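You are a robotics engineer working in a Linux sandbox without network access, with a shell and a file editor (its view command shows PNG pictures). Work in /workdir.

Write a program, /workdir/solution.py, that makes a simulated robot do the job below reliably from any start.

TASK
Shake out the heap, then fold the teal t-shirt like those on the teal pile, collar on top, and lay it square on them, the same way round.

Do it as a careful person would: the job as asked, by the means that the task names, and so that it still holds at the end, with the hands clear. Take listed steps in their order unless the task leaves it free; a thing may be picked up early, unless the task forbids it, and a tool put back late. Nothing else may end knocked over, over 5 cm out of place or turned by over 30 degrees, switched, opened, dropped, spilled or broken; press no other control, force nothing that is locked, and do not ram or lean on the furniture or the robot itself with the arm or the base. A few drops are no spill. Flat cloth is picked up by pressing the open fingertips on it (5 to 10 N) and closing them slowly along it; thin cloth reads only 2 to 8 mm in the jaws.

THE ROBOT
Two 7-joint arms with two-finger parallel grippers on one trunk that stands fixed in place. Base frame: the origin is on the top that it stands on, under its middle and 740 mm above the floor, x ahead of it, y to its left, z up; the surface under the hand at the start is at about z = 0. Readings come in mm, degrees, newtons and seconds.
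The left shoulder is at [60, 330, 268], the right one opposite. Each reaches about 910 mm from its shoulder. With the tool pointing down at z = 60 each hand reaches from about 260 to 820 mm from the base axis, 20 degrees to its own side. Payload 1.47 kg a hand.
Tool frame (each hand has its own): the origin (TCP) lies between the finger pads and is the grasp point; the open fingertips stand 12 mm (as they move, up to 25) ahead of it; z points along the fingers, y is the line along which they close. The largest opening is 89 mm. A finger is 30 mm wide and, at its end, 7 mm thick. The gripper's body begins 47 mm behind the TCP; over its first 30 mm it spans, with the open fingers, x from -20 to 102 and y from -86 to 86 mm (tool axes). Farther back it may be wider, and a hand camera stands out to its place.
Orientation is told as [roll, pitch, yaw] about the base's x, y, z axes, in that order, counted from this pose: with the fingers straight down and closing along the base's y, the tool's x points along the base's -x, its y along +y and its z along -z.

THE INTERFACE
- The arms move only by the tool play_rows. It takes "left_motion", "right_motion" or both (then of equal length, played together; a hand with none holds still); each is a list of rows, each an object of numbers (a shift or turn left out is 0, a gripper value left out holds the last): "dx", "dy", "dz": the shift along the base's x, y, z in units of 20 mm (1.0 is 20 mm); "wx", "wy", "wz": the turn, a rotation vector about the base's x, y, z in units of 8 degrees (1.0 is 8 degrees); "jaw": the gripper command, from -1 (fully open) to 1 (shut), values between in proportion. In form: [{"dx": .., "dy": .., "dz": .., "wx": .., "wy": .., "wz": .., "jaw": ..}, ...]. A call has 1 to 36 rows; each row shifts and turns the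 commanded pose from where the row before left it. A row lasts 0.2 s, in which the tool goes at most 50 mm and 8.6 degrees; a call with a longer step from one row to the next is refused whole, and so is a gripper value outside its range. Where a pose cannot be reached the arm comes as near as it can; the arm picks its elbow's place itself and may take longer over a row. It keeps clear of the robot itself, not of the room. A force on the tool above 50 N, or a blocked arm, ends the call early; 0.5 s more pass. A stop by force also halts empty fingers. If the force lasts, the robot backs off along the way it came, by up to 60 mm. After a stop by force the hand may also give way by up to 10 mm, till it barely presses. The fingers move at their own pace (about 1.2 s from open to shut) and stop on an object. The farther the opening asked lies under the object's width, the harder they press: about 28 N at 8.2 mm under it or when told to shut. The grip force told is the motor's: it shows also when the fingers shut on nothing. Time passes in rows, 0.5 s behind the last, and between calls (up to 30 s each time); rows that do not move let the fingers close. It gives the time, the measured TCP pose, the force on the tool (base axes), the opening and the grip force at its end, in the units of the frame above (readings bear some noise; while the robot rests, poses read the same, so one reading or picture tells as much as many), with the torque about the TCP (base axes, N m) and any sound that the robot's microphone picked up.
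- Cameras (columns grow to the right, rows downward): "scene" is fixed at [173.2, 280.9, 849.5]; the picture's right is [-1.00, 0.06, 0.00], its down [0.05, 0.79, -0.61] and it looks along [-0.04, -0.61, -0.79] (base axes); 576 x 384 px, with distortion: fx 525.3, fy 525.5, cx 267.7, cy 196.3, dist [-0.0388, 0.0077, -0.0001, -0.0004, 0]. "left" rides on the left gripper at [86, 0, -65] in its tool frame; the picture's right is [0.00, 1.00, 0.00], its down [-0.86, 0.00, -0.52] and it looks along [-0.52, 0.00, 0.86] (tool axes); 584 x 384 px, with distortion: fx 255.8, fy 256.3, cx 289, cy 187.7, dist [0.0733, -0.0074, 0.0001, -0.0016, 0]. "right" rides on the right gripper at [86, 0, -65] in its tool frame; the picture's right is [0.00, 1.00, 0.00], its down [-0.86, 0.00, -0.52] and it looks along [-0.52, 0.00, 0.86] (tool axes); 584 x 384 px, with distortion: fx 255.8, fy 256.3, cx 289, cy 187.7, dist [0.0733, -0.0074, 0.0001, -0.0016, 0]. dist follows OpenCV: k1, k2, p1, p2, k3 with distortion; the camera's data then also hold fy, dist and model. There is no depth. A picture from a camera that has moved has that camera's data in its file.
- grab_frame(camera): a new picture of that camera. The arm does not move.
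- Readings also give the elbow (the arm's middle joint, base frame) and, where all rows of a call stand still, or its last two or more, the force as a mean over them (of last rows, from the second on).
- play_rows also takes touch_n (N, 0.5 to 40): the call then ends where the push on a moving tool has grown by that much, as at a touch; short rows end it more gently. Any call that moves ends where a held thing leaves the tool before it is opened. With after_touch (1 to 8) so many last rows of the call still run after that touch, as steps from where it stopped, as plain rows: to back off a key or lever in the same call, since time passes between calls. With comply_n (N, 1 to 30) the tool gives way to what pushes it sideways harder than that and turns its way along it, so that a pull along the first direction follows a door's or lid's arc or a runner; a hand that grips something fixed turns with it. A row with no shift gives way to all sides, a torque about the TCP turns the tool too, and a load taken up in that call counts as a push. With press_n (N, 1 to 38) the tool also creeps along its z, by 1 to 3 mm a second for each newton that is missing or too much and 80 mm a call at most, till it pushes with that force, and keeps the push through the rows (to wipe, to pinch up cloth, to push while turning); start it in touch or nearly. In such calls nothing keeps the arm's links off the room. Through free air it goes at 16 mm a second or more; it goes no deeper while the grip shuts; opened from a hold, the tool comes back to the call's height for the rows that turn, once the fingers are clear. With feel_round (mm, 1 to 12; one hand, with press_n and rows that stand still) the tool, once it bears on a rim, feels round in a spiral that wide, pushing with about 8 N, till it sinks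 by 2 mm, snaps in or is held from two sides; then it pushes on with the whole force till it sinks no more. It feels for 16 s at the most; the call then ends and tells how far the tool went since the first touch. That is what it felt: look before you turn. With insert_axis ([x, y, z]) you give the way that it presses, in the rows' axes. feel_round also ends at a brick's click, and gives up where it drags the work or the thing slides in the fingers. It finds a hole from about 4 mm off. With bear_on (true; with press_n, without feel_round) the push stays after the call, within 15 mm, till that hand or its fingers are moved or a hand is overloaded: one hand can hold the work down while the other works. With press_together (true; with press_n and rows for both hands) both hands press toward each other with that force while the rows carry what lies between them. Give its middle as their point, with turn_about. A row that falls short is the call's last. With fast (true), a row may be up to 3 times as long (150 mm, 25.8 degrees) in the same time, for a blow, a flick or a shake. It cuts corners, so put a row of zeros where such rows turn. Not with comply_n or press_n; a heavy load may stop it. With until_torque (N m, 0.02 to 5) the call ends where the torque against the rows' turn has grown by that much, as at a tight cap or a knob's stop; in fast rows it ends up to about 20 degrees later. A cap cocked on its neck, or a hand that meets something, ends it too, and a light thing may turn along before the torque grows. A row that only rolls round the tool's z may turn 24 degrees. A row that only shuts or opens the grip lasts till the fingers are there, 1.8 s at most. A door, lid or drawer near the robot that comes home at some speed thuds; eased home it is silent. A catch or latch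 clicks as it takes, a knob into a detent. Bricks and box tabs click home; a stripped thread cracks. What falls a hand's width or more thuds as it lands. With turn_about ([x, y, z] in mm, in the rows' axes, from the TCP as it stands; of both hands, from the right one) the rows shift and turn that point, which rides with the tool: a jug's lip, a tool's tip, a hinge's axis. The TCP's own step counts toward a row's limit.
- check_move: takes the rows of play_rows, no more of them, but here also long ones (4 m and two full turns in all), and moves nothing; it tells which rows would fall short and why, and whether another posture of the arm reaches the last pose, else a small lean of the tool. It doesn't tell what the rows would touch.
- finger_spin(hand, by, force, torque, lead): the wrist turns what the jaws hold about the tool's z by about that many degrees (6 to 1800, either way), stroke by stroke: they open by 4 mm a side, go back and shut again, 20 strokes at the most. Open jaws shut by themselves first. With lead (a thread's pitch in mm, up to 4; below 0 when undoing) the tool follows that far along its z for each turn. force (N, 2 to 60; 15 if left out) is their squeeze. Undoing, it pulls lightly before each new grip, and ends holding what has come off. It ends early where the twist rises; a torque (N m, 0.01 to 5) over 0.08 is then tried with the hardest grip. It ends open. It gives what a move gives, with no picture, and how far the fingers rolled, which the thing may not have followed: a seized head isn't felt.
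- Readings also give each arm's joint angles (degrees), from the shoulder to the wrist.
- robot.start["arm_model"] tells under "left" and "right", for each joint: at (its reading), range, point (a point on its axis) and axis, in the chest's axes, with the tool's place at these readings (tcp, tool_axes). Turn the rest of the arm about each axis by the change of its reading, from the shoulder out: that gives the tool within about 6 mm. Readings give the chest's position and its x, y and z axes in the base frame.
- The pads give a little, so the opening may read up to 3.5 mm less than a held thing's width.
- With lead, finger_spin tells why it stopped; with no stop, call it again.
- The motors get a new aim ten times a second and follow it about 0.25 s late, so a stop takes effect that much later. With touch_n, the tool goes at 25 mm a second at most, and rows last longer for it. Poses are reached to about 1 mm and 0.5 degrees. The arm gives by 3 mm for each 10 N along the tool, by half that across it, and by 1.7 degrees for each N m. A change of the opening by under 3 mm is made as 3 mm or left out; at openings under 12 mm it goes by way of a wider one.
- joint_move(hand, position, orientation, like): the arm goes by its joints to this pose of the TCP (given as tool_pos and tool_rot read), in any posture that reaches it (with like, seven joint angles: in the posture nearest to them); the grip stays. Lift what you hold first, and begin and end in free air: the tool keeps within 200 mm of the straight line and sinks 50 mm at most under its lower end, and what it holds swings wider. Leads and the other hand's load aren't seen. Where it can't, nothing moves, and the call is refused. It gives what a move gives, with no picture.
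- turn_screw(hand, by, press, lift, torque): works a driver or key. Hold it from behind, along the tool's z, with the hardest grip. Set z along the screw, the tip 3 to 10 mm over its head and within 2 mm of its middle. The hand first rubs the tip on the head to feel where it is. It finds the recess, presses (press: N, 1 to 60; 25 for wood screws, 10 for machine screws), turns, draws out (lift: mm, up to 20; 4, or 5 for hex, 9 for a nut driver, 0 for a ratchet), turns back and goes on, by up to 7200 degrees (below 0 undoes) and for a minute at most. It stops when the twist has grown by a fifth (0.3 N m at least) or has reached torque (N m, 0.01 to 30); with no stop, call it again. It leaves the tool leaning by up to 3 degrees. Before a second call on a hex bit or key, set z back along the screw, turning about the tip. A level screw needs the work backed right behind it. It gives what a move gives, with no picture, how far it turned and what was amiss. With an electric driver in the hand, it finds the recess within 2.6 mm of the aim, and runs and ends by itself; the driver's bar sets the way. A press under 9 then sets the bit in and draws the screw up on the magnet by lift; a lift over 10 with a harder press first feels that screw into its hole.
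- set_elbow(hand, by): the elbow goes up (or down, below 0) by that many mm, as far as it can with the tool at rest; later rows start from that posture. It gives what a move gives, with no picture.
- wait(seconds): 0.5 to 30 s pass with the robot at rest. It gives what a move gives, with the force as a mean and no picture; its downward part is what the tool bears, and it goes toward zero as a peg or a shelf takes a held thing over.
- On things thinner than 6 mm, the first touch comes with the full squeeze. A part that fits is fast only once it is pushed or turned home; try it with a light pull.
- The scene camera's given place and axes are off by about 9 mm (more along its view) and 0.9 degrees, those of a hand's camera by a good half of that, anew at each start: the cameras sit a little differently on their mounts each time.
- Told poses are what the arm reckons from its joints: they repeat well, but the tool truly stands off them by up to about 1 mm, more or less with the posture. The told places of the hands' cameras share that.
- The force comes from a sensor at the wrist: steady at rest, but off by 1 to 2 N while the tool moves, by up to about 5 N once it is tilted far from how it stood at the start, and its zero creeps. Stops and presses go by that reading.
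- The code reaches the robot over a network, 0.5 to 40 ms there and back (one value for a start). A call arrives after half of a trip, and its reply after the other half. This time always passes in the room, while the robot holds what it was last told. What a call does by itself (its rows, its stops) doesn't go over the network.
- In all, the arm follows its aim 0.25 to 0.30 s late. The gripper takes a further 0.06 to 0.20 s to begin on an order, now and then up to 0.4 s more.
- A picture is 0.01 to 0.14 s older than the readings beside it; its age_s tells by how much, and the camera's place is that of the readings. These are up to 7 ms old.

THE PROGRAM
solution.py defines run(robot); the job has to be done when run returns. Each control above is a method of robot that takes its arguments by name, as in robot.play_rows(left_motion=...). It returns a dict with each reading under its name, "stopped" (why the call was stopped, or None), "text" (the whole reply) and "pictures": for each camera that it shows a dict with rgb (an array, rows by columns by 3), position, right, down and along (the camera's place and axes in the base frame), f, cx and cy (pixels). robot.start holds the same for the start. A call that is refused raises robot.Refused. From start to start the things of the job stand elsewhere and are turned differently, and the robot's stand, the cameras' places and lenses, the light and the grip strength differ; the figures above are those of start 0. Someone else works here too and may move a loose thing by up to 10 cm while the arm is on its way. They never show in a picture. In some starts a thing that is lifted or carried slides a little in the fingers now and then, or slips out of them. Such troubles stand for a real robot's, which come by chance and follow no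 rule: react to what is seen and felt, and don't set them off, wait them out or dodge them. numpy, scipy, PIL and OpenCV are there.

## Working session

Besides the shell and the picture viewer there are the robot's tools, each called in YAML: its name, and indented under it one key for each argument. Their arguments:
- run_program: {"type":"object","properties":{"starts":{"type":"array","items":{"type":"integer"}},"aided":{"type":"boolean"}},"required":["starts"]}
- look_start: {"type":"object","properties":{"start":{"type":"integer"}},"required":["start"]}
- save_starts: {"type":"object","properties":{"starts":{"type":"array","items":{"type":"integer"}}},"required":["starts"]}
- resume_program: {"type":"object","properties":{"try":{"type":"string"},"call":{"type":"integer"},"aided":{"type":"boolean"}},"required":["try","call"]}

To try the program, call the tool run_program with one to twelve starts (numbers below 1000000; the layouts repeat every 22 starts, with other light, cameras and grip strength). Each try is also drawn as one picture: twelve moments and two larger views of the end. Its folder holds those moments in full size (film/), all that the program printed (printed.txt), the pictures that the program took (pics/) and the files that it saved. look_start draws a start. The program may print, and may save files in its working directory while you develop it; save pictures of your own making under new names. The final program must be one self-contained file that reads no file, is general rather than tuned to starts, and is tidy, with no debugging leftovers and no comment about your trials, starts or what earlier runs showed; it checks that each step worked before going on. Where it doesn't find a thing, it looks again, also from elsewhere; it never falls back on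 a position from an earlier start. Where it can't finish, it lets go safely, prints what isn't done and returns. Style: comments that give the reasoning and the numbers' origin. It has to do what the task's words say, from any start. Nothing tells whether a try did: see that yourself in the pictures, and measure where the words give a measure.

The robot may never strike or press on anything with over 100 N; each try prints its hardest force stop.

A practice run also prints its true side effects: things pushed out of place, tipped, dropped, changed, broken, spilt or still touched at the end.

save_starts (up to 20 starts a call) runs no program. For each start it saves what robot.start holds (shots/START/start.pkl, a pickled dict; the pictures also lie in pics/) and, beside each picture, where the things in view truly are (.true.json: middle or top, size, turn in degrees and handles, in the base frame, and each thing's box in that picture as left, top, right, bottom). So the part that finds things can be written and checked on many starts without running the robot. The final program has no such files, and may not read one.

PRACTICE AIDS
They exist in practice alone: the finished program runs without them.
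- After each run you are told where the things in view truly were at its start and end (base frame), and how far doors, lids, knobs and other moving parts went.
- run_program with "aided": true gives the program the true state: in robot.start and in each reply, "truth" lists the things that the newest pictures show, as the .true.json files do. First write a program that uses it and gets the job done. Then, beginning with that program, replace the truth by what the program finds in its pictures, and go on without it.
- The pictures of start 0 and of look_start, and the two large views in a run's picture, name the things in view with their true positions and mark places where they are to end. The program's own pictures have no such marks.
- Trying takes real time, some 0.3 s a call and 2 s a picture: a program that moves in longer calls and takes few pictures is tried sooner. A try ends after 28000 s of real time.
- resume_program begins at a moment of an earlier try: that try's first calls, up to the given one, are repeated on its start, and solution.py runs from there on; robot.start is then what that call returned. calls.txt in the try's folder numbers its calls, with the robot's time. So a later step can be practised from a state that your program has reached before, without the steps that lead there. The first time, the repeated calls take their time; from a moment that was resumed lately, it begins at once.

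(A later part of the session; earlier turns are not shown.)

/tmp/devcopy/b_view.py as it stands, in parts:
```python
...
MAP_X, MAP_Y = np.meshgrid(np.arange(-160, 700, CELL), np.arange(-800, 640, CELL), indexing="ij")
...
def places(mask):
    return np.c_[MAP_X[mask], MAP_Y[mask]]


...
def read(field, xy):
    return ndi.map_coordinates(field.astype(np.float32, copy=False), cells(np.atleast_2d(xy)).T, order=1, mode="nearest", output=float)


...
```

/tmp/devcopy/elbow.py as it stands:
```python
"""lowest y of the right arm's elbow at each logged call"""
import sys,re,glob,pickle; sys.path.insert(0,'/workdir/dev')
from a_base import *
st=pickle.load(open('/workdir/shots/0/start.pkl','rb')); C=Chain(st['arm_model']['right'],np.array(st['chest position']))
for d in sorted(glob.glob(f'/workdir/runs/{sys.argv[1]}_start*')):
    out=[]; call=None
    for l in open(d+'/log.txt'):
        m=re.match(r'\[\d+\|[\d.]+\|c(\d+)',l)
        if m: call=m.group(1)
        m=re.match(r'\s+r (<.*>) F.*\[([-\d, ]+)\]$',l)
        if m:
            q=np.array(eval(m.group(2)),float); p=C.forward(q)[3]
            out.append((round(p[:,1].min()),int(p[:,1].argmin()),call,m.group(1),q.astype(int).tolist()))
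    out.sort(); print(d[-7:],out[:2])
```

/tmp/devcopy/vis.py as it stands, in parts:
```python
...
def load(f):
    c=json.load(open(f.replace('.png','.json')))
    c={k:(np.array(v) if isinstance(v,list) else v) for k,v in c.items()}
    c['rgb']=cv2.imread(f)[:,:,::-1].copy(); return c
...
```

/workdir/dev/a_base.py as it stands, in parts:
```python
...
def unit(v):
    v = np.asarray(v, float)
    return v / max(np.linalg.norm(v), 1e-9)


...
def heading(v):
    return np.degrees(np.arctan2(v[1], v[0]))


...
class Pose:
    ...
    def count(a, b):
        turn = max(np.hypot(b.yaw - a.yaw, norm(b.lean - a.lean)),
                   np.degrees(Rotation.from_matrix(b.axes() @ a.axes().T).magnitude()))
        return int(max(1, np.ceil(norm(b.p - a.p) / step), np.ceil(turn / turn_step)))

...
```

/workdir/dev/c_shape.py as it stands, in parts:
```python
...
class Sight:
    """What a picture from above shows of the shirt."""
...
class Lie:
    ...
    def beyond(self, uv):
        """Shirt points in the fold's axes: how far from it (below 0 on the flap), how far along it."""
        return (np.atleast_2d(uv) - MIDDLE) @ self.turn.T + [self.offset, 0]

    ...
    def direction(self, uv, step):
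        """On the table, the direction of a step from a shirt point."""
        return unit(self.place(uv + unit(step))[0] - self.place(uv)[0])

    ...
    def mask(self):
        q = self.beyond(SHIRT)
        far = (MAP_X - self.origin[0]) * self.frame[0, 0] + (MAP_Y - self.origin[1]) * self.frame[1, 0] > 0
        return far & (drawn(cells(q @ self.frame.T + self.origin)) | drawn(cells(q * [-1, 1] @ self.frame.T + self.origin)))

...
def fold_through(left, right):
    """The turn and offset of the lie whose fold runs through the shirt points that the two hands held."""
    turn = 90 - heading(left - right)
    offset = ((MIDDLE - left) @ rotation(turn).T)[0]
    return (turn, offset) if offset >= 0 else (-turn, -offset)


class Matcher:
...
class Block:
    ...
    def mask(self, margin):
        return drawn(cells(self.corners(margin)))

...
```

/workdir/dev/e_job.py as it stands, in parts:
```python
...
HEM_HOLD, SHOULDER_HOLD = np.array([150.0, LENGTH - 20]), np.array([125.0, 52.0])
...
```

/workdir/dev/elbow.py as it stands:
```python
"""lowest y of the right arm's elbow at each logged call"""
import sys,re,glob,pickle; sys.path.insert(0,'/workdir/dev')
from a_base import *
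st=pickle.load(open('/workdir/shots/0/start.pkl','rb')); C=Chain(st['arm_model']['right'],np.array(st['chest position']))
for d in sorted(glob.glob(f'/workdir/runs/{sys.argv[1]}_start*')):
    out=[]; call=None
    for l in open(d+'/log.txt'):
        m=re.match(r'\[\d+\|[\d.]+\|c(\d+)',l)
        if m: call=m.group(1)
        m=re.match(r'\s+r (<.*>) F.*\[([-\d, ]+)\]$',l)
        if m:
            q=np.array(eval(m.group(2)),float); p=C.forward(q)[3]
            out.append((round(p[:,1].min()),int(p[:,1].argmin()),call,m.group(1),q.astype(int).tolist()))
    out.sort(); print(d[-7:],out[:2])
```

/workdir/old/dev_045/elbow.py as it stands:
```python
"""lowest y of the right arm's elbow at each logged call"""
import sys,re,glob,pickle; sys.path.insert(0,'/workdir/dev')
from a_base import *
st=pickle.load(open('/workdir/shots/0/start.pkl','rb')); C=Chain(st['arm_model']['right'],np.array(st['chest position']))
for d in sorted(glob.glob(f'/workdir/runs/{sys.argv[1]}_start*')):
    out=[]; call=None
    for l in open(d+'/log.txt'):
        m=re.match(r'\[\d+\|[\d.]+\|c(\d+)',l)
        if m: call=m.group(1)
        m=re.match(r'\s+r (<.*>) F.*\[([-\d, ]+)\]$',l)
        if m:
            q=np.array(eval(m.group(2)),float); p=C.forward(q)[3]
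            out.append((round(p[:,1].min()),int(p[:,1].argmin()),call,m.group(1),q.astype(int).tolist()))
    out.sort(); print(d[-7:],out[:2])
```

View /workdir/runs/045_start20/film.png

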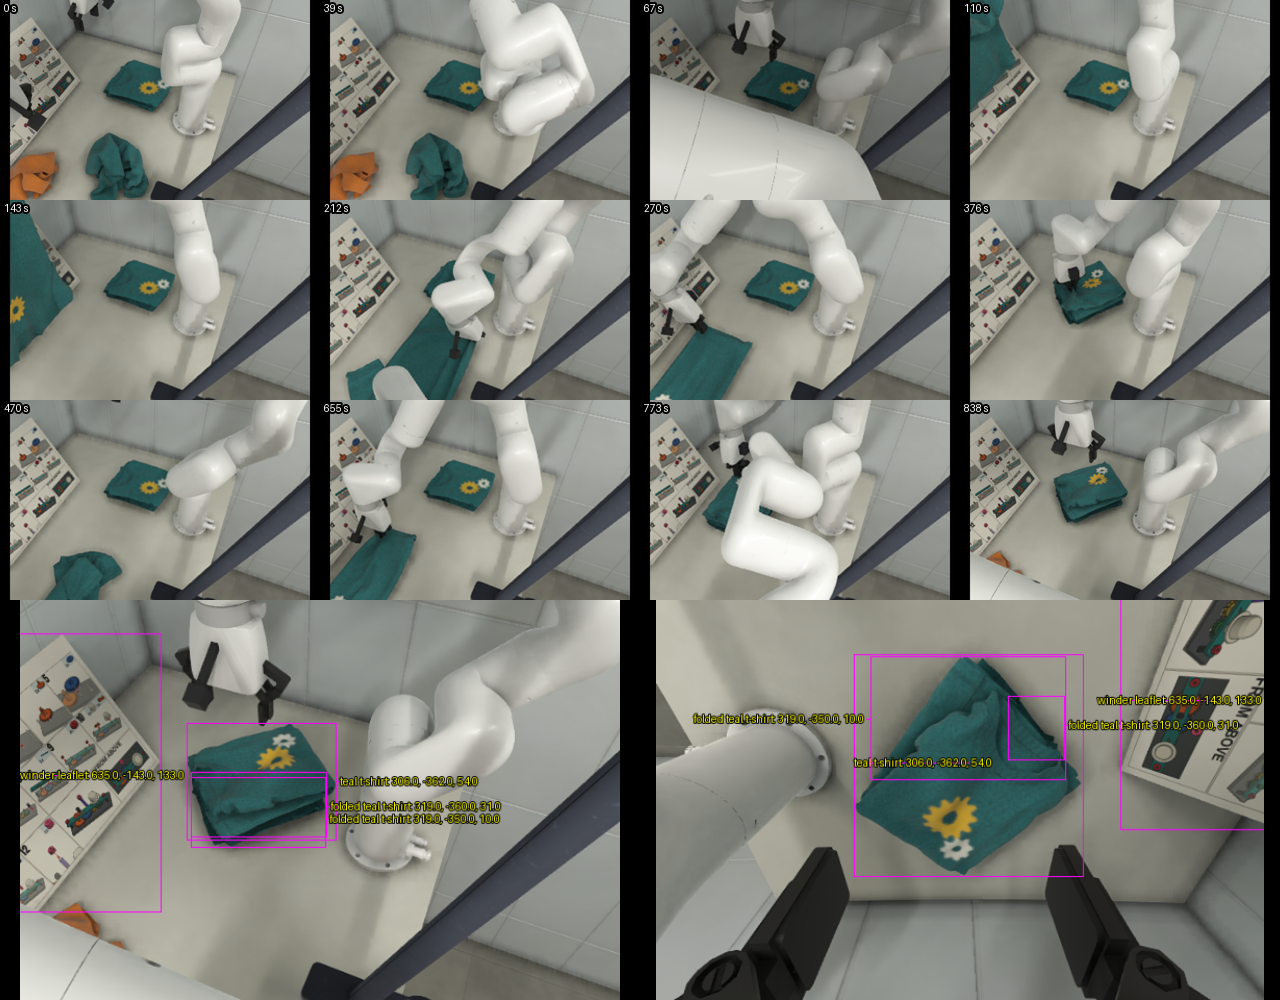

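```bash
cd /workdir/dev; python3 elbow.py 045 | cut -c1-260; grep -n "^look\|^# " ../runs/045_start20/log.txt | tail -22 | cut -c1-170; tail -42 ../runs/045_start20/log.txt | grep -v "^     l" | head -40| cut -c1-200; python3 top.py 045:20:22,23,24,40,41 -c 3
```

```text
start11 [(-617, 3, '189', '<[ 367. -356.  380.] -90 [-0. 31.]>', [81, -82, -46, 119, -30, 103, -47]), (-615, 2, '204', '<[ 300. -271.  290.] -90 [0. 0.]>', [102, -84, -39, 139, -44, 116, -16])]
start13 [(-566, 3, '160', '<[ 270. -300.  380.] -90 [-0. 31.]>', [54, -74, -35, 136, -9, 95, -55]), (-565, 6, '156', '<[ 152. -562.   48.] -150 [-0. -0.]>', [-14, -42, -69, 168, -58, 47, -59])]
start14 [(-606, 2, '201', '<[ 300. -269.  290.] -90 [ 0. -0.]>', [85, -71, -38, 141, -37, 103, -28]), (-606, 2, '202', '<[ 300. -269.  291.] -90 [ 0. -0.]>', [85, -71, -38, 141, -37, 103, -28])]
start15 [(-474, 5, '106', '<[ 329. -401.  399.] -90 [ 0. 20.]>', [13, -37, -28, 118, 3, 99, -99]), (-467, 2, '168', '<[  90. -140.   43.] -90 [-1. -6.]>', [59, -33, 32, 178, 27, 41, -26])]
start16 [(-571, 6, '312', '<[ 171. -568.   56.] -177 [-0.  0.]>', [-26, -26, -48, 168, -34, 35, -44]), (-566, 6, '313', '<[ 172. -569.   48.] -177 [0. 0.]>', [-25, -24, -49, 169, -34, 32, -45])]
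start17 [(-480, 5, '122', '<[ 329. -400.  399.] -90 [ 0. 20.]>', [25, -41, -34, 118, -2, 99, -92]), (-478, 2, '231', '<[ 280. -170.  530.] -90 [-0. 31.]>', [48, -43, -18, 108, 14, 96, -54])]
_start2 [(-566, 6, '155', '<[ 128. -563.   56.] -180 [ 0. -0.]>', [-27, -39, -60, 170, -51, 44, -39]), (-566, 6, '156', '<[ 128. -564.   48.] -180 [0. 0.]>', [-26, -36, -62, 170, -52, 42, -39])]
start20 [(-520, 4, '182', '<[ 327. -407.  381.] -90 [ 1. 31.]>', [17, -38, -38, 121, 8, 98, -102]), (-516, 4, '377', '<[ 326. -406.  380.] -110 [ 6. 24.]>', [38, -58, -41, 125, -12, 93, -62])]
start21 [(-533, 4, '182', '<[ 361. -422.  381.] -90 [ 0. 31.]>', [19, -30, -42, 115, 10, 97, -107]), (-531, 4, '165', '<[ 355. -420.  380.] -103 [ 4. 26.]>', [41, -51, -47, 120, -9, 93, -73])]
_start4 [(-680, 6, '223', '<[ 303. -661.   32.] -391 [-10.   6.]>', [-12, 21, -40, 130, 14, 45, 149]), (-678, 6, '224', '<[ 304. -661.  220.] -391 [-10.   6.]>', [-5, -3, -46, 119, -6, 74, 163])]
_start6 [(-599, 6, '155', '<[ 133. -601.   54.] -172 [0. 0.]>', [-18, -31, -67, 164, -47, 40, -49]), (-599, 6, '156', '<[ 134. -602.   48.] -173 [0. 0.]>', [-16, -29, -69, 164, -47, 38, -49])]
_start8 [(-603, 5, '317', '<[ 194. -566.   33.] -102 [ 3. 12.]>', [15, -93, -88, 153, -77, 93, -89]), (-567, 4, '320', '<[ 300. -425.  380.] -90 [-0. 31.]>', [48, -67, -47, 121, -14, 104, -75])]
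947:# spot [-97. 448.] [ 306.8 -198.8] [-0.3 -2.   1.9] 1.0
948:# pinch {'left': <[302. 209.  31.] 91 [-0.  0.]>, 'right': <[ 307. -199.   31.] -89 [ 0. -0.]>}
957:# hold fold
986:look 37 c345 [[307, -133, 2], [416, -121, 5], [332, 254, 18], [333, 187, 1]] neck [369.0, 335.0, 2.0] 0.5
987:# block <[384. 102.] 88.5 [463. 194.]> fill 0.97 out 10 gear [92.3 -7.8] [ 2 10 58 40  8 46]
988:# lie area 87 print 5896.0
1001:look 38 c350 [[307, -133, 2], [416, -121, 5], [332, 254, 18], [333, 187, 1]] neck [369.0, 335.0, 2.0] 0.5
1002:# pile <[ 292. -423.] -3.7 [222. 197.]> 0.93
1023:look 39 c356 [[307, -126, 2], [415, -120, 5], [332, 254, 19], [333, 188, 1]] neck [369.0, 335.0, 2.0] 0.5
1024:# pile <[ 374. -257.] 87.1 [222. 197.]> 0.92
1033:# hold half (20, 8) (6, 6)
1034:# pinch {'left': <[307. 118.  33.] 178 [ 6. -0.]>, 'right': <[461. 114.  33.] -182 [-6.  0.]>}
1071:look 40 c371 [[294, -140, 51], [414, -146, 48], [316, -227, 67], [319, -287, 50]] neck [359.0, -150.0, 49.0] 0.27
1072:# stack <[ 370. -261.] 91.1 [233. 206.]> fill 1.00 out 7 gear [-37.8  -4.3] <[ 374. -257.] 87.1 [222. 197.]> 15.07
1073:look 41 c372 [[294, -140, 51], [414, -146, 48], [316, -227, 67], [319, -287, 50]] neck [359.0, -150.0, 49.0] 0.27
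1074:# push <[ 374. -257.] 87.1 [222. 197.]> [  0. 120.  -1.]
1091:# trouble a move ended early: stopped in row 30 (right hand): the arm was blocked (forearm on something outside); the commanded pose is now the measured one
1116:look 42 c386 [[334, -221, 51], [422, -304, 48], [294, -301, 67], [257, -348, 50]] neck [377.0, -271.0, 49.0] 0.28
1125:look 43 c390 [[334, -221, 51], [422, -304, 48], [294, -301, 67], [257, -348, 50]] neck [377.0, -271.0, 49.0] 0.28
1126:# towel [380.2 450.8] [451.3  87.4]
1147:look 44 c397 [[334, -221, 51], [422, -304, 48], [294, -301, 67], [257, -348, 50]] neck [377.0, -271.0, 49.0] 0.28
1148:# towel [440.9  93.4] [451.3  87.4]
  !!  ['hardest press of base, trunk or arm so far: 41 N']
[4104|814.5|c383] play 1 {}
     r <[ 300. -270.  290.] -90 [-0. -0.]> F [-0.2, -0.1, 0.0] gap 88.4 0.1 [15, -47, 0, 145, 0, 82, -76]
  !!  ['hardest press of base, trunk or arm so far: 41 N']
[4106|817.1|c385] play 10 {}
     r <[ 300. -270.  290.] -90 [-0. -0.]> F [-0.2, 0.0, 0.0] gap 88.4 0.0 [15, -47, 0, 145, 0, 82, -76]
  !!  ['hardest press of base, trunk or arm so far: 41 N']
look 42 c386 [[334, -221, 51], [422, -304, 48], [294, -301, 67], [257, -348, 50]] neck [377.0, -271.0, 49.0] 0.28
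[4108|819.3|c388] play 8 {}
     r <[ 300. -270.  290.] -90 [-0. -0.]> F [-0.2, 0.1, 0.1] gap 88.4 0.1 [15, -47, 0, 145, 0, 82, -76]
  !!  ['hardest press of base, trunk or arm so far: 41 N']
[4109|821.5|c389] swing [ -47.  -22.   -0.   89.   29.  133. -121.]
     r <[ 300. -270.  290.] -90 [-0. -0.]> F [-0.2, 0.1, 0.1] gap 88.4 0.1 [15, -47, 0, 145, 0, 82, -76]
  !!  ['hardest press of base, trunk or arm so far: 41 N']
look 43 c390 [[334, -221, 51], [422, -304, 48], [294, -301, 67], [257, -348, 50]] neck [377.0, -271.0, 49.0] 0.28
# towel [380.2 450.8] [451.3  87.4]
[4113|824.7|c391] play 13 {}
     r <[ 300. -270.  290.] -90 [-0. -0.]> F [-0.1, 0.0, 0.1] gap 88.4 0.2 [15, -47, 0, 145, 0, 82, -76]
  !!  ['hardest press of base, trunk or arm so far: 41 N']
[4124|827.7|c392] play 1 {}
     r <[ 300. -270.  290.] -90 [-0. -0.]> F [-0.1, 0.1, 0.0] gap 88.4 0.1 [15, -47, 0, 145, 0, 82, -76]
  !!  ['hardest press of base, trunk or arm so far: 41 N']
[4143|831.2|c393] play 15 {}
     r <[ 300. -270.  290.] -90 [-0. -0.]> F [-0.2, -0.1, 0.0] gap 88.4 0.1 [15, -47, 0, 145, 0, 82, -75]
  !!  ['hardest press of base, trunk or arm so far: 41 N']
[4153|833.9|c394] play 1 {}
     r <[ 300. -270.  290.] -90 [-0. -0.]> F [-0.1, 0.0, 0.1] gap 88.4 0.0 [15, -47, 0, 145, 0, 82, -76]
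  !!  ['hardest press of base, trunk or arm so far: 41 N']
[4157|837.6|c396] play 14 {}
     r <[ 300. -270.  290.] -90 [-0. -0.]> F [-0.1, 0.0, 0.0] gap 88.4 0.0 [15, -47, 0, 145, 0, 82, -76]
  !!  ['hardest press of base, trunk or arm so far: 41 N']
look 44 c397 [[334, -221, 51], [422, -304, 48], [294, -301, 67], [257, -348, 50]] neck [377.0, -271.0, 49.0] 0.28
# towel [440.9  93.4] [451.3  87.4]
```

View /workdir/pics/a.png

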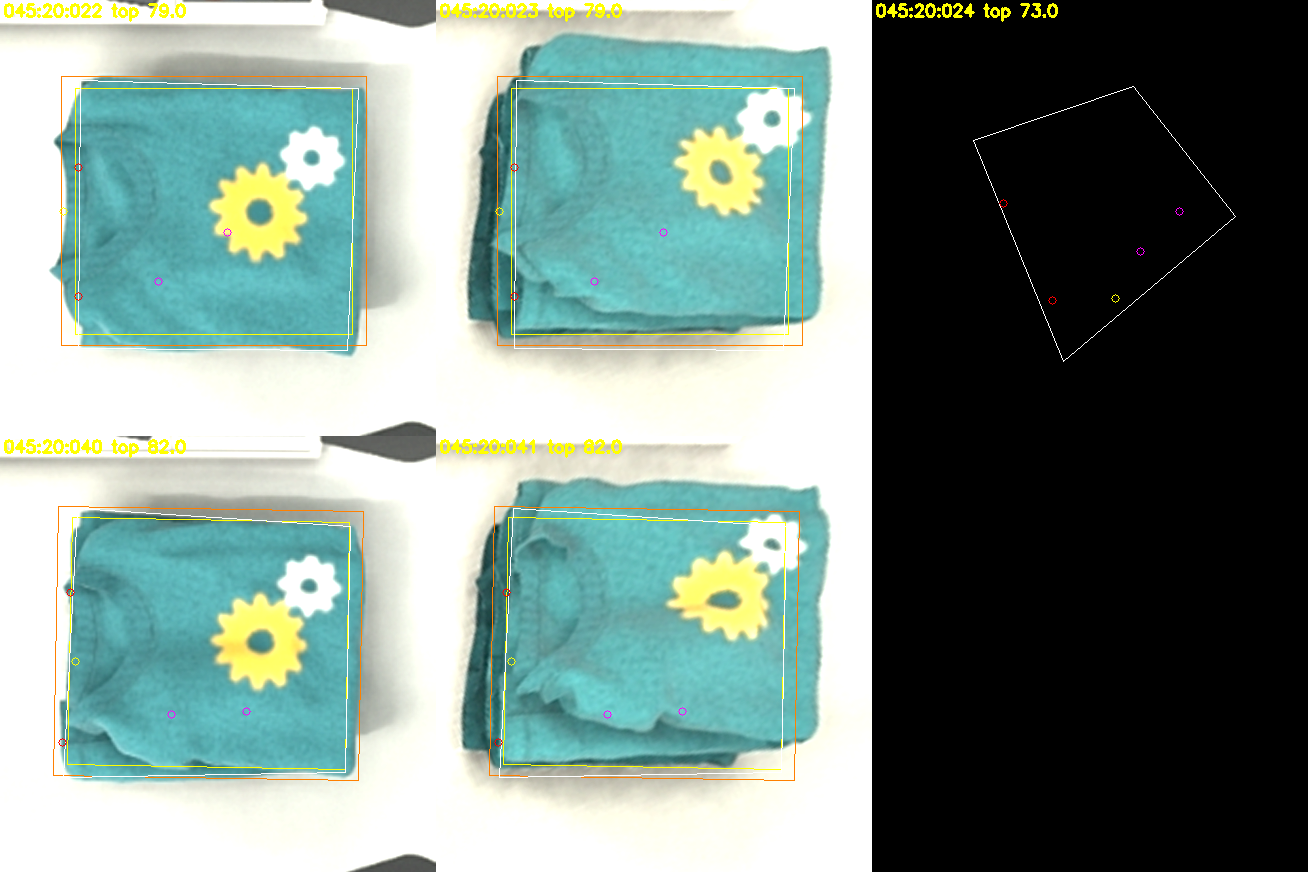

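```bash
cd /workdir/dev; python3 story.py 045 15 -s 2.6 -c 6
```

```text
(no output)
```

View /workdir/pics/a.png

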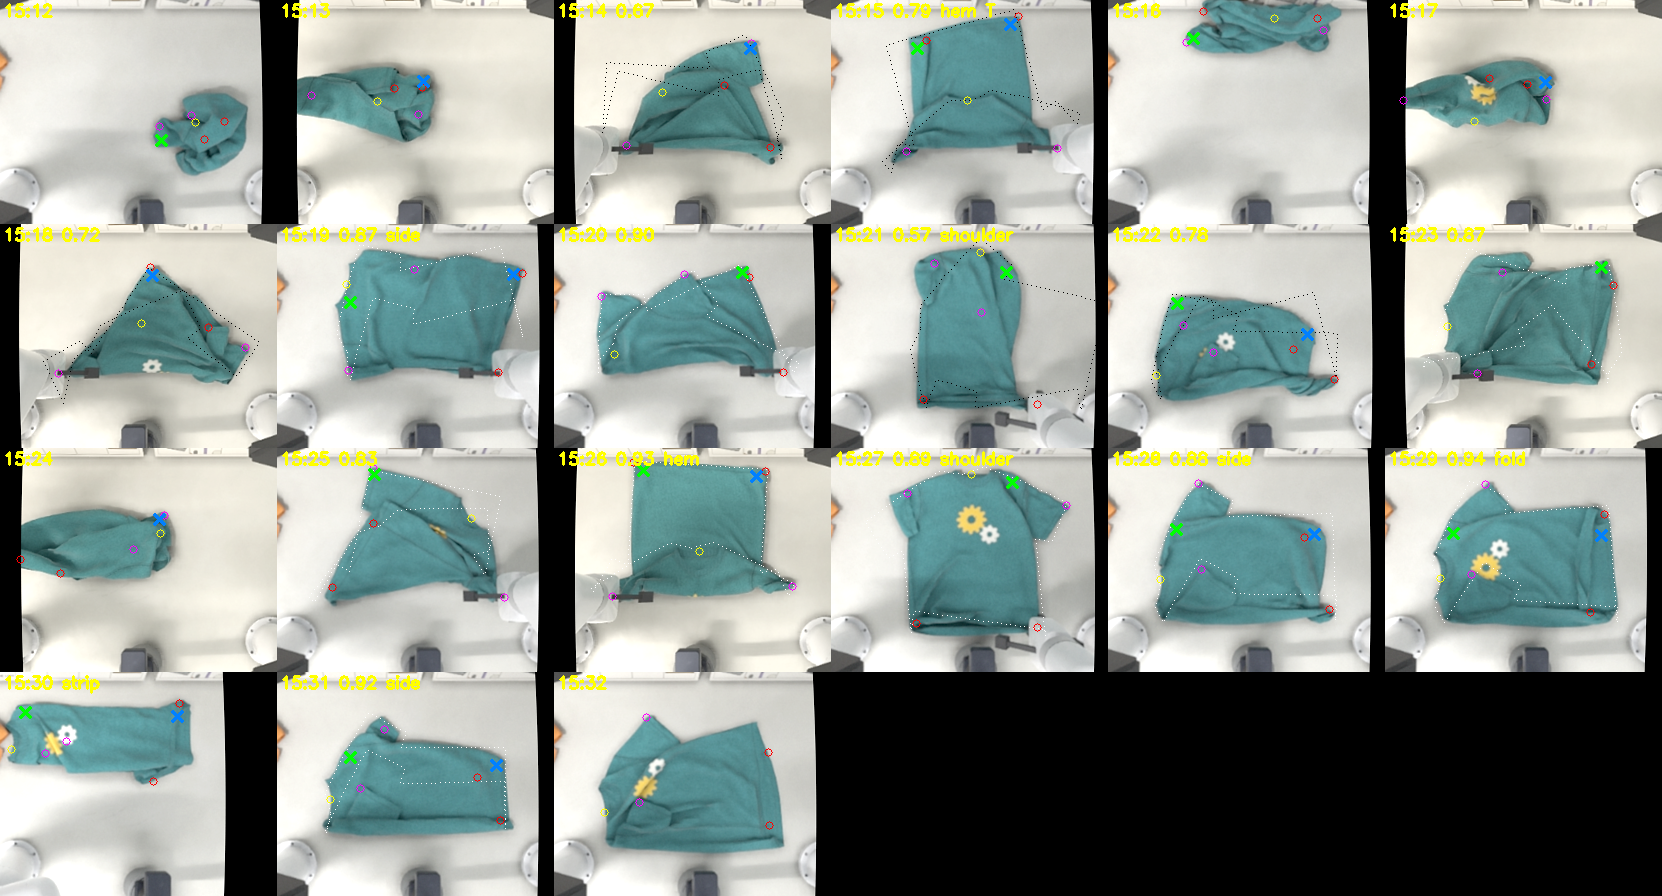

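```bash
cd /workdir/dev; awk '/^look 15 /,/^look 16 /' ../runs/045_start15/log.txt | cut -c1-230; python3 story.py 045 17,21 -s 2.9 -c 7
```

```text
look 15 c75 [[517, -117, 6], [454, 121, 14], [165, 175, 35], [175, -220, 32]] neck [300.0, 15.0, 13.0] 0.58
# lie area 98 print 0.0 [270.7  72.9 174.2 -26.4  14.7] 0.787 [[-253, 133], [256, 128]]
# spot [150. 448.] [497.4 -97.2] [-11.9  -6.9  -8.1] 1.0
# spot [-150.  448.] [434. 146.] [ 18.1 -52.5  -1.1] 0.77
[942|151.8|c76] play 1 {}
     l <[281. 171. 530.] 90 [ -0. -31.]> F [-0.1, -0.1, 0.3] gap 88.4 0.0 [7, -38, -1, 106, 32, 106, -73]
     r <[ 176. -200.   41.] -90 [-11. -12.]> F [0.2, 0.2, 0.2] gap 48.4 0.0 [26, -24, 26, 173, 15, 48, -53]
[948|154.3|c78] play 10 {}
     l <[281. 171. 530.] 90 [ -0. -31.]> F [-0.3, -0.2, 0.0] gap 88.4 0.0 [7, -38, -1, 106, 32, 106, -73]
     r <[ 301. -271.  291.] -90 [ 0. -0.]> F [-0.2, 0.8, -0.1] gap 88.4 0.0 [15, -47, -1, 145, -1, 82, -75]
# can: right hand would fall short: row 29 (row 29: the arm is stretched; short by 3.0 mm and 0.0 degrees; no clear posture reaches the last pose from here; 
# can: hands too near
# pinch {'right': <[497. -97.  31.] -83 [ 0. -0.]>, 'left': <[434. 146.  34.] 105 [  3. -12.]>}
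[956|157.5|c81] play 12 {}
     l <[434. 146.  34.] 105 [  3. -12.]> F [0.1, 0.1, 0.0] gap 56.4 0.1 [2, 10, 22, 146, 19, 18, -68]
     r <[497. -97.  31.] -82 [-0.  0.]> F [-0.4, 0.5, -0.6] gap 56.4 0.0 [21, 23, 7, 123, -4, 34, -66]
[1008|163.7|c82] play 4 {'press_n': 5}
     l <[435. 144.  31.] 105 [  3. -12.]> F [-0.4, -0.2, 4.8] gap 6.8 20.0 [3, 11, 22, 146, 18, 17, -68]
     r <[499. -96.  27.] -82 [0. 0.]> F [-1.2, 0.9, 4.1] gap 4.4 9.6 [21, 24, 7, 123, -4, 34, -66]
# hold hem
[1046|167.8|c83] play 13 {}
     l <[489. 124. 531.] 90 [-0. -0.]> F [0.2, 0.2, -0.1] gap 6.4 19.5 [19, 28, 20, 24, -12, 129, -60]
     r <[ 490. -126.  531.] -90 [-0. -0.]> F [-0.3, 0.6, 0.2] gap 4.4 10.1 [23, 29, 8, 21, -5, 130, -63]
[1054|169.1|c84] play 36 {'touch_n': 1.5}
     l <[491. 132. 532.] 90 [-0. -0.]> F [-0.1, -0.7, 0.1] gap 6.4 19.5 [17, 26, 18, 27, -10, 128, -61]
     r <[ 490. -132.  533.] -90 [ 0. -0.]> F [-0.1, 1.7, -0.4] gap 4.4 9.7 [23, 27, 6, 25, -4, 129, -64]
[1060|169.9|c85] play 1 {}
     l <[489. 125. 531.] 90 [-0. -0.]> F [0.2, 0.1, -0.1] gap 6.4 19.3 [19, 27, 18, 26, -10, 128, -61]
     r <[ 489. -126.  531.] -90 [-0. -0.]> F [-0.3, 0.5, 0.1] gap 4.4 9.7 [24, 27, 6, 25, -4, 128, -63]
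[1085|173.2|c86] play 7 {'fast': True}
     l <[490. 124. 452.] 90 [-0. -0.]> F [0.0, -0.2, 0.3] gap 6.4 19.5 [8, 6, 19, 73, -2, 102, -63]
     r <[ 491. -124.  507.] -90 [-0. -0.]> F [-0.2, 1.3, -0.1] gap 4.4 9.6 [26, 43, 4, -3, -4, 140, -64]
  !!  ['right hand out of reach, approached as far as the arm can: row 3 (row 3: joint 4 at its end (1 is at the shoulder); short by 55.0 mm and 0.0 degrees)']
# can: right hand would fall short: row 3, 4, 5, 6, 7, 8, 9, 10, 11, 12, 13, 14, 15, 16, 17, 18, 19, 20, 21 (row 3: joint 4 at its end (1 is at the shoulder)
# can: right hand would fall short: row 3, 4, 5, 6, 7, 8, 9, 10, 11, 12, 13, 14, 15, 16, 17, 18, 19, 20 (row 3: joint 4 at its end (1 is at the shoulder); sh
# can: right hand would fall short: row 3, 4, 5, 6, 7, 8, 9, 10, 11, 12, 13, 14, 15, 16, 17, 18, 19, 20 (row 3: joint 4 at its end (1 is at the shoulder); sh
# can: right hand would fall short: row 3, 4, 5, 6, 7, 8, 9, 10, 11, 12, 13, 14, 15, 16, 17, 18, 19, 20 (row 3: joint 4 at its end (1 is at the shoulder); sh
# can: right hand would fall short: row 3, 4, 5, 6, 7, 8, 9, 10, 11, 12, 13, 14, 15, 16, 17, 18, 19 (row 3: joint 4 at its end (1 is at the shoulder); short 
# trouble no room to lay the shirt down
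# can: right hand would fall short: row 1, 2, 3, 4, 5, 6, 7, 8, 9, 10, 11, 12 (row 1: joint 4 at its end (1 is at the shoulder); short by 36.0 mm and 0.0 deg
[1106|174.9|c93] play 1 {}
     l <[490. 124. 452.] 90 [-0. -0.]> F [0.2, 0.3, 0.2] gap 48.4 0.0 [8, 6, 19, 73, -2, 102, -63]
     r <[ 491. -125.  508.] -90 [-0. -0.]> F [-0.2, 0.4, 0.2] gap 48.0 0.1 [26, 44, 4, -3, -4, 140, -64]
# can: right hand would fall short: row 3, 4, 5, 6, 7, 8, 9, 10, 11, 12 (row 3: joint 4 at its end (1 is at the shoulder); short by 38.0 mm and 0.0 degrees; 
# can: right hand would fall short: row 3, 4, 5, 6, 7, 8, 9, 10, 11, 12 (row 3: joint 4 at its end (1 is at the shoulder); short by 38.0 mm and 0.0 degrees; 
[1114|178.6|c96] swing [ 14. -47.  -0. 145.  -0.  82. -76.]
     l <[490. 124. 452.] 90 [-0. -0.]> F [0.1, 0.2, 0.4] gap 48.4 0.0 [8, 6, 19, 73, -2, 102, -63]
     r <[ 300. -270.  290.] -90 [-0. -0.]> F [-0.1, 0.9, 0.3] gap 48.0 0.2 [14, -47, 0, 145, 0, 82, -76]
[1116|180.8|c97] swing [ 14. -47.  -0. 145.   0.  82. -76.]
     l <[300. 270. 290.] 90 [ 0. -0.]> F [0.3, 0.1, 0.5] gap 48.4 0.0 [14, -47, 0, 145, 0, 82, -76]
     r <[ 300. -270.  290.] -90 [-0. -0.]> F [-0.3, 0.9, 0.3] gap 48.0 0.0 [14, -47, 0, 145, 0, 82, -76]
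[1116|181.5|c98] play 1 {}
     l <[300. 270. 290.] 90 [ 0. -0.]> F [0.4, 0.2, 0.2] gap 48.4 0.1 [14, -47, 0, 145, 0, 82, -76]
     r <[ 300. -270.  290.] -90 [-0. -0.]> F [-0.2, 0.6, 0.3] gap 48.0 0.1 [14, -47, 0, 145, 0, 82, -76]
[1118|184.1|c100] play 10 {}
     l <[281. 169. 530.] 90 [ -0. -31.]> F [0.2, -0.2, 0.4] gap 88.4 0.0 [25, -39, -8, 107, 24, 101, -65]
     r <[ 300. -270.  290.] -90 [-0. -0.]> F [-0.1, 0.7, 0.4] gap 48.0 0.1 [14, -47, 0, 145, 0, 82, -76]
look 16 c101 [[511, -175, 78], [530, 121, 39], [449, 166, 8], [480, -191, 1]] neck [512.0, -62.0, 2.0] 0.22
```

View /workdir/pics/a.png

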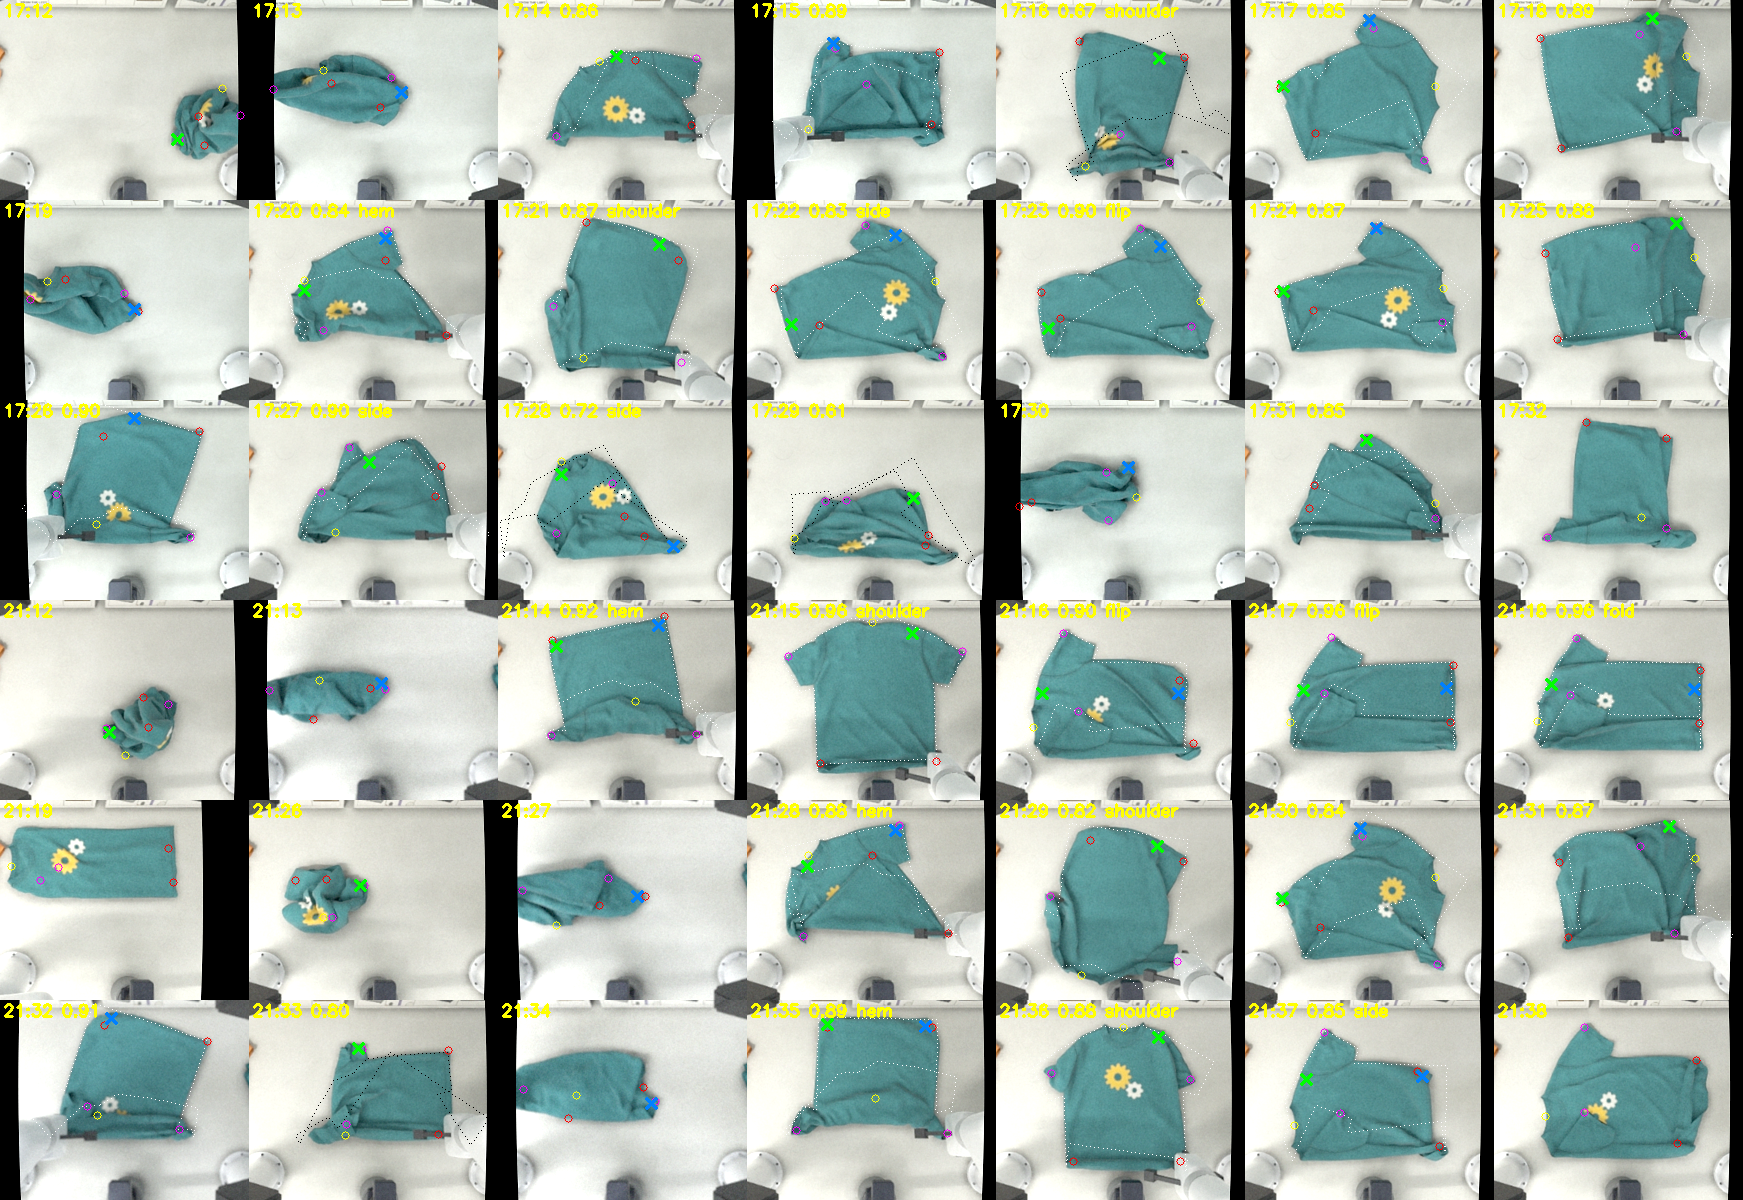

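```bash
cd /workdir/dev; awk '/^look 26 /,/^look 27 /' ../runs/045_start17/log.txt | grep "^#" | cut -c1-230; echo;  awk '/^look 32 /,/^look 33 /' ../runs/045_start21/log.txt | grep "^#"| cut -c1-230; cat > t_ends.py <<'E'
import sys,glob,re,pickle,numpy as np
from c_shape import *
import vis
ims=[];lab=[];rows=[]
for d in sorted(glob.glob('/workdir/runs/04[0-9]_start*')+glob.glob('/workdir/runs/03[0-9]_start*')):
    try: L=open(d+'/log.txt').read()
    except: continue
    segs=re.split(r'\nlook ',L)[1:]
    for i,seg in enumerate(segs):
        if '# hold shoulder' not in seg: continue
        n=int(seg.split()[0])
        m,k,pr,l=pickle.load(open(f'{d}/l{n:03d}.pkl','rb')); mask=np.unpackbits(m)[:MAP_X.size].reshape(MAP_X.shape)>0
        c=places(mask); top=c[:,0].max(); w=np.ptp(c[c[:,0]>top-230,1])
        neck=re.search(r'neck \[([-\d.]+)',seg); nx=float(neck.group(1))-top if neck else 0
        nxt=[('+'.join(re.findall(r'# hold (\w+)',s)+['trail']*s.count('# trail')) or 'c') for s in segs[i+1:i+5]]
        rows.append((w,d[-11:],n,int(mask.sum()*4/1000),int(nx),nxt))
for r in sorted(rows): print(*r)
E
python3 t_ends.py
```

```text
# lie area 121 print 4428.0 [253.3 121.  147.1  22.7   0.3] 0.899 [[-159, 51], [245, 149]]
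# corners [([522.0, -22.0], 0.36), ([466.0, -212.0], 1.08), ([488.0, 132.0], 0.51), ([496.0, -106.0], 0.2), ([296.0, 240.0], 0.71), ([172.0, -186.0], 1.11)]
# pinch {'right': <[507. -21.  31.] -6 [ 0. -0.]>}
# lay 433.61 350.0 172.97 0.0 False

# lie area 115 print 1716.0 [251.5  95.3 160.7  13.3   0.1] 0.91 [[-185, 66], [228, 181]]
# corners [([522.0, 48.0], 0.34), ([508.0, 94.0], 0.41), ([516.0, -10.0], 0.21), ([438.0, -228.0], 0.95), ([174.0, -184.0], 1.06)]
# pinch {'right': <[507.  46.  31.] 6 [0. 0.]>}
# lay 382.41 350.0 177.13 0.0 False
270.0 045_start15 21 99 -8 ['c', 'trail', 'c', 'c']
286.0 /043_start9 21 89 -10 ['side', 'fold', 'c', 'c']
292.0 /045_start8 30 98 -7 ['flip', 'fold', 'c', 'c']
318.0 045_start17 16 101 -387 ['c', 'trail', 'c', 'hem']
324.0 043_start12 18 92 -14 ['side', 'flip', 'flip', 'side']
340.0 /043_start2 16 107 -37 ['flip', 'flip', 'fold', 'c']
340.0 /045_start6 16 104 -28 ['flip', 'flip', 'fold', 'c']
342.0 043_start19 16 102 -8 ['side', 'flip', 'fold', 'c']
348.0 /045_start2 16 107 -36 ['side', 'flip', 'fold', 'c']
396.0 045_start13 16 118 -29 ['flip', 'flip', 'fold', 'c']
396.0 045_start17 21 135 -401 ['side', 'flip', 'c', 'c']
398.0 /043_start0 16 113 -351 ['flip', 'c', 'side', 'trail']
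400.0 045_start21 29 134 -428 ['c', 'c', 'c', 'trail']
410.0 043_start12 26 148 -4 ['c', 'c', 'c']
430.0 045_start21 36 135 -9 ['side', 'c', 'c', 'c']
432.0 /045_start4 18 142 -11 ['flip', 'fold', 'c', 'c']
440.0 043_start10 15 120 -7 ['side', 'flip', 'fold', 'strip']
444.0 /043_start5 15 148 3 ['side', 'flip', 'fold', 'c']
444.0 045_start11 15 148 -10 ['flip', 'c', 'flip', 'fold']
456.0 045_start15 27 142 -8 ['side', 'fold', 'strip', 'side']
468.0 043_start21 25 150 -5 ['flip', 'side', 'flip', 'fold']
480.0 /043_start1 15 142 -20 ['side', 'flip', 'fold', 'c']
480.0 045_start20 31 144 -10 ['flip', 'fold', 'strip', 'flip']
482.0 043_start18 15 151 -4 ['side', 'flip', 'fold', 'c']
484.0 043_start18 28 144 -8 ['side', 'side', 'c', 'c']
508.0 045_start20 15 151 -6 ['flip', 'flip', 'fold', 'c']
512.0 /043_start7 15 158 -1 ['flip', 'flip', 'fold', 'c']
514.0 045_start14 15 150 -37 ['flip', 'side', 'flip', 'fold']
516.0 045_start21 15 156 -1 ['flip', 'flip', 'fold', 'c']
```

```bash
cd /workdir/dev; cat t_open.py; cat > t_mirror.py <<'E'
import sys,glob,re,pickle,numpy as np
from e_job import *
from multiprocessing import Pool
M=Matcher()
def one(a):
    d,n,act=a
    m,k,pr,l=pickle.load(open(f'{d}/l{n:03d}.pkl','rb')); un=lambda m:np.unpackbits(m)[:MAP_X.size].reshape(MAP_X.shape)>0
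    st=pickle.load(open(f'{d}/s{n:03d}.pkl','rb')); laid=st['laid']
    if not laid: return None
    t=[q for q in pickle.load(open(f'{d}/v{n:03d}.pkl','rb'))[1] if q['name']=='teal t-shirt'][0]
    down=unit(np.mean(t['own_corners'][:2],0)[:2]-np.array(t['neck'])[:2])
    S=Sight(un(m),un(k),np.zeros((0,2)),np.zeros((0,2)))
    out=[]
    for e in (laid.expected,None,fold_through(HEM_HOLD,SHOULDER_HOLD)):
        lie=M.fit(S,*laid.ends,e); fs=max((1,-1),key=lambda s:lie.beyond([s*100,240])[0,0])
        out.append((round(lie.match,2),int(heading(lie.direction(np.array([fs*150,240]),[0,1]))),int(lie.offset)))
    return d[-11:],n,bool(laid.expected),int(laid.span),'true down',int(heading(down)),out,act
jobs=[]
for d in sorted(glob.glob('/workdir/runs/04[35]_start*')):
    for seg in re.split(r'\nlook ',open(d+'/log.txt').read())[1:]:
        if re.search(r'# lie area \d+ print \S+ \[',seg): jobs.append((d,int(seg.split()[0]),'+'.join(re.findall(r'# hold (\w+)',seg)) or 'c'))
R=[r for r in Pool(8).map(one,jobs) if r]
pickle.dump(R,open('/tmp/mirror.pkl','wb'))
print(len(R))
for r in R:
    if 45<r[5]<135 or 45<r[6][1][1]<135: print(*r)
E
nproc; time OMP_NUM_THREADS=1 python3 t_mirror.py
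```

```text
"""replays the decisions of the present code on saved looks: t_open.py run starts"""
import sys,pickle,glob,os,re; sys.path.insert(0,'/workdir/dev')
os.makedirs('/tmp/m_start0',exist_ok=True); os.chdir('/tmp/m_start0')
import a_base,mock,e_job
from e_job import *
np.set_printoptions(suppress=True,precision=0,legacy='1.25')
M=Matcher(); e_job.Matcher=lambda:M
for st in sys.argv[2].split(','):
    d=f'/workdir/runs/{sys.argv[1]}_start{st}'; log=open(d+'/log.txt').read()
    for f in sorted(glob.glob(d+'/l0*.pkl')):
        n=int(f[-7:-4]); ev=[]
        a_base.HOOK[0]=lambda t,*a:ev.append((t,a))
        R=mock.Mock(int(st)%22,[f'{d}/v{n:03d}.pkl']); j=Job(R); S=pickle.load(open(f'{d}/s{n:03d}.pkl','rb')); j.arms.pose=S.pop('pose'); j.__dict__.update(S); j.pile_home=j.pile
        if not j.laid: continue
        if 'OLD' in os.environ and not j.laid.expected and re.search(r'# hold (shoulder|side|flip)',re.split(r'\nlook %d '%(n-1),log)[1].split('\nlook ')[0]) and j.laid.span>315:
            j.laid=j.laid._replace(expected=fold_through(SHOULDER_HOLD,HEM_HOLD) if j.held==['right'] else fold_through(HEM_HOLD,SHOULDER_HOLD)); held=j.held; 
        sp=j.laid.span; s=j.sight(OTHER[j.held[0]] if j.held else 'left',5.0,j.laid.pleats)
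        try: j.open_out(s)
        except Trouble as w: ev.append(('hold',('T',str(w))))
        was=re.findall(r'# hold (\w+)',re.split(r'\nlook %d '%n,log)[1].split('\nlook ')[0])
        lie=[a[1] for t,a in ev if t=='lie'][0]
        print(st,n,'span',int(sp),'area',int(s.area/1000),'print',int(s.printed),'m',round(lie.match,2),'was',was,'now',[a for t,a in ev if t=='hold'],[{h[0]:p.p[:2].astype(int).tolist() for h,p in a[0].items()} for t,a in ev if t=='pinch'])
2
225
/043_start0 17 True 338 true down 66 [(np.float64(0.84), -76, 57), (np.float64(0.86), 76, 66), (np.float64(0.86), 75, 65)] flip
/043_start0 18 True 432 true down 94 [(np.float64(0.73), -75, 0), (np.float64(0.93), 119, 66), (np.float64(0.94), 119, 66)] c
/043_start0 19 False 393 true down 102 [(np.float64(0.9), -67, 105), (np.float64(0.9), -67, 105), (np.float64(0.88), 99, 138)] side
/043_start0 20 True 423 true down 80 [(np.float64(0.91), -60, 37), (np.float64(0.96), 90, 48), (np.float64(0.96), 90, 48)] c
043_start10 30 False 393 true down -84 [(np.float64(0.9), 82, 58), (np.float64(0.9), 82, 58), (np.float64(0.9), 82, 59)] c
043_start12 24 False 366 true down -103 [(np.float64(0.89), 125, 98), (np.float64(0.89), 125, 98), (np.float64(0.79), 56, 82)] c
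/043_start5 34 True 405 true down -82 [(np.float64(0.72), -74, -4), (np.float64(0.82), 93, 2), (np.float64(0.78), 87, 11)] c
/043_start7 28 False 448 true down 64 [(np.float64(0.89), 134, 37), (np.float64(0.89), 134, 37), (np.float64(0.78), 70, 55)] c
/043_start7 30 False 512 true down 79 [(np.float64(0.57), 55, -19), (np.float64(0.57), 55, -19), (np.float64(0.34), 87, 192)] c
/043_start9 15 False 322 true down -74 [(np.float64(0.43), 120, 52), (np.float64(0.43), 120, 52), (np.float64(0.55), 42, -18)] c
045_start15 14 False 415 true down -105 [(np.float64(0.67), 86, 32), (np.float64(0.67), 86, 32), (np.float64(0.59), 66, 66)] c
045_start15 23 False 348 true down -89 [(np.float64(0.87), 69, 87), (np.float64(0.87), 69, 87), (np.float64(0.87), 70, 87)] c
045_start15 25 False 442 true down 107 [(np.float64(0.83), -11, 19), (np.float64(0.83), -11, 19), (np.float64(0.74), 70, 49)] c
045_start16 14 False 378 true down 82 [(np.float64(0.72), -50, -5), (np.float64(0.72), -50, -5), (np.float64(0.64), 117, -13)] c
045_start16 20 True 420 true down -83 [(np.float64(0.81), -73, 27), (np.float64(0.84), 81, 12), (np.float64(0.84), 81, 11)] c
045_start16 23 True 412 true down -92 [(np.float64(0.74), -91, 18), (np.float64(0.74), 127, 30), (np.float64(0.75), 51, 0)] c
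045_start17 17 True 348 true down 99 [(np.float64(0.85), -39, 118), (np.float64(0.86), 111, 137), (np.float64(0.86), 111, 137)] c
045_start17 18 False 344 true down 105 [(np.float64(0.89), 100, 158), (np.float64(0.89), 100, 158), (np.float64(0.89), 99, 158)] c
045_start17 22 True 385 true down 100 [(np.float64(0.83), -62, 100), (np.float64(0.91), 110, 122), (np.float64(0.91), 110, 121)] side
045_start17 23 True 423 true down 91 [(np.float64(0.9), -56, 78), (np.float64(0.95), 104, 93), (np.float64(0.94), 104, 94)] flip
045_start17 24 True 421 true down 94 [(np.float64(0.87), -41, 72), (np.float64(0.94), 108, 89), (np.float64(0.94), 108, 88)] c
045_start17 25 False 362 true down 105 [(np.float64(0.88), 101, 149), (np.float64(0.88), 101, 149), (np.float64(0.89), 99, 146)] c
045_start17 29 True 435 true down -90 [(np.float64(0.61), -58, 14), (np.float64(0.66), 81, 14), (np.float64(0.63), 74, -1)] c
045_start17 31 False 416 true down 86 [(np.float64(0.85), 149, 37), (np.float64(0.85), 149, 37), (np.float64(0.8), 68, 23)] c
045_start20 29 False 505 true down 115 [(np.float64(0.89), 138, 58), (np.float64(0.89), 138, 58), (np.float64(0.75), 71, 70)] c
045_start21 30 True 381 true down 105 [(np.float64(0.84), -34, 104), (np.float64(0.87), 114, 128), (np.float64(0.87), 114, 128)] c
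045_start21 31 False 333 true down 107 [(np.float64(0.87), 8, 64), (np.float64(0.87), 8, 64), (np.float64(0.82), 96, 128)] c
/045_start4 16 False 547 true down 112 [(np.float64(0.73), 141, 54), (np.float64(0.73), 141, 54), (np.float64(0.66), 77, 43)] c
/045_start8 26 False 331 true down -75 [(np.float64(0.7), 90, 1), (np.float64(0.7), 90, 1), (np.float64(0.72), 93, 0)] c
/045_start8 28 False 459 true down 71 [(np.float64(0.91), 121, -24), (np.float64(0.91), 121, -24), (np.float64(0.91), 61, 25)] c
/045_start8 29 False 454 true down 63 [(np.float64(0.87), -85, 20), (np.float64(0.87), -85, 20), (np.float64(0.81), 64, 3)] c
real	1m2.198s
user	2m0.355s
sys	0m0.515s
```

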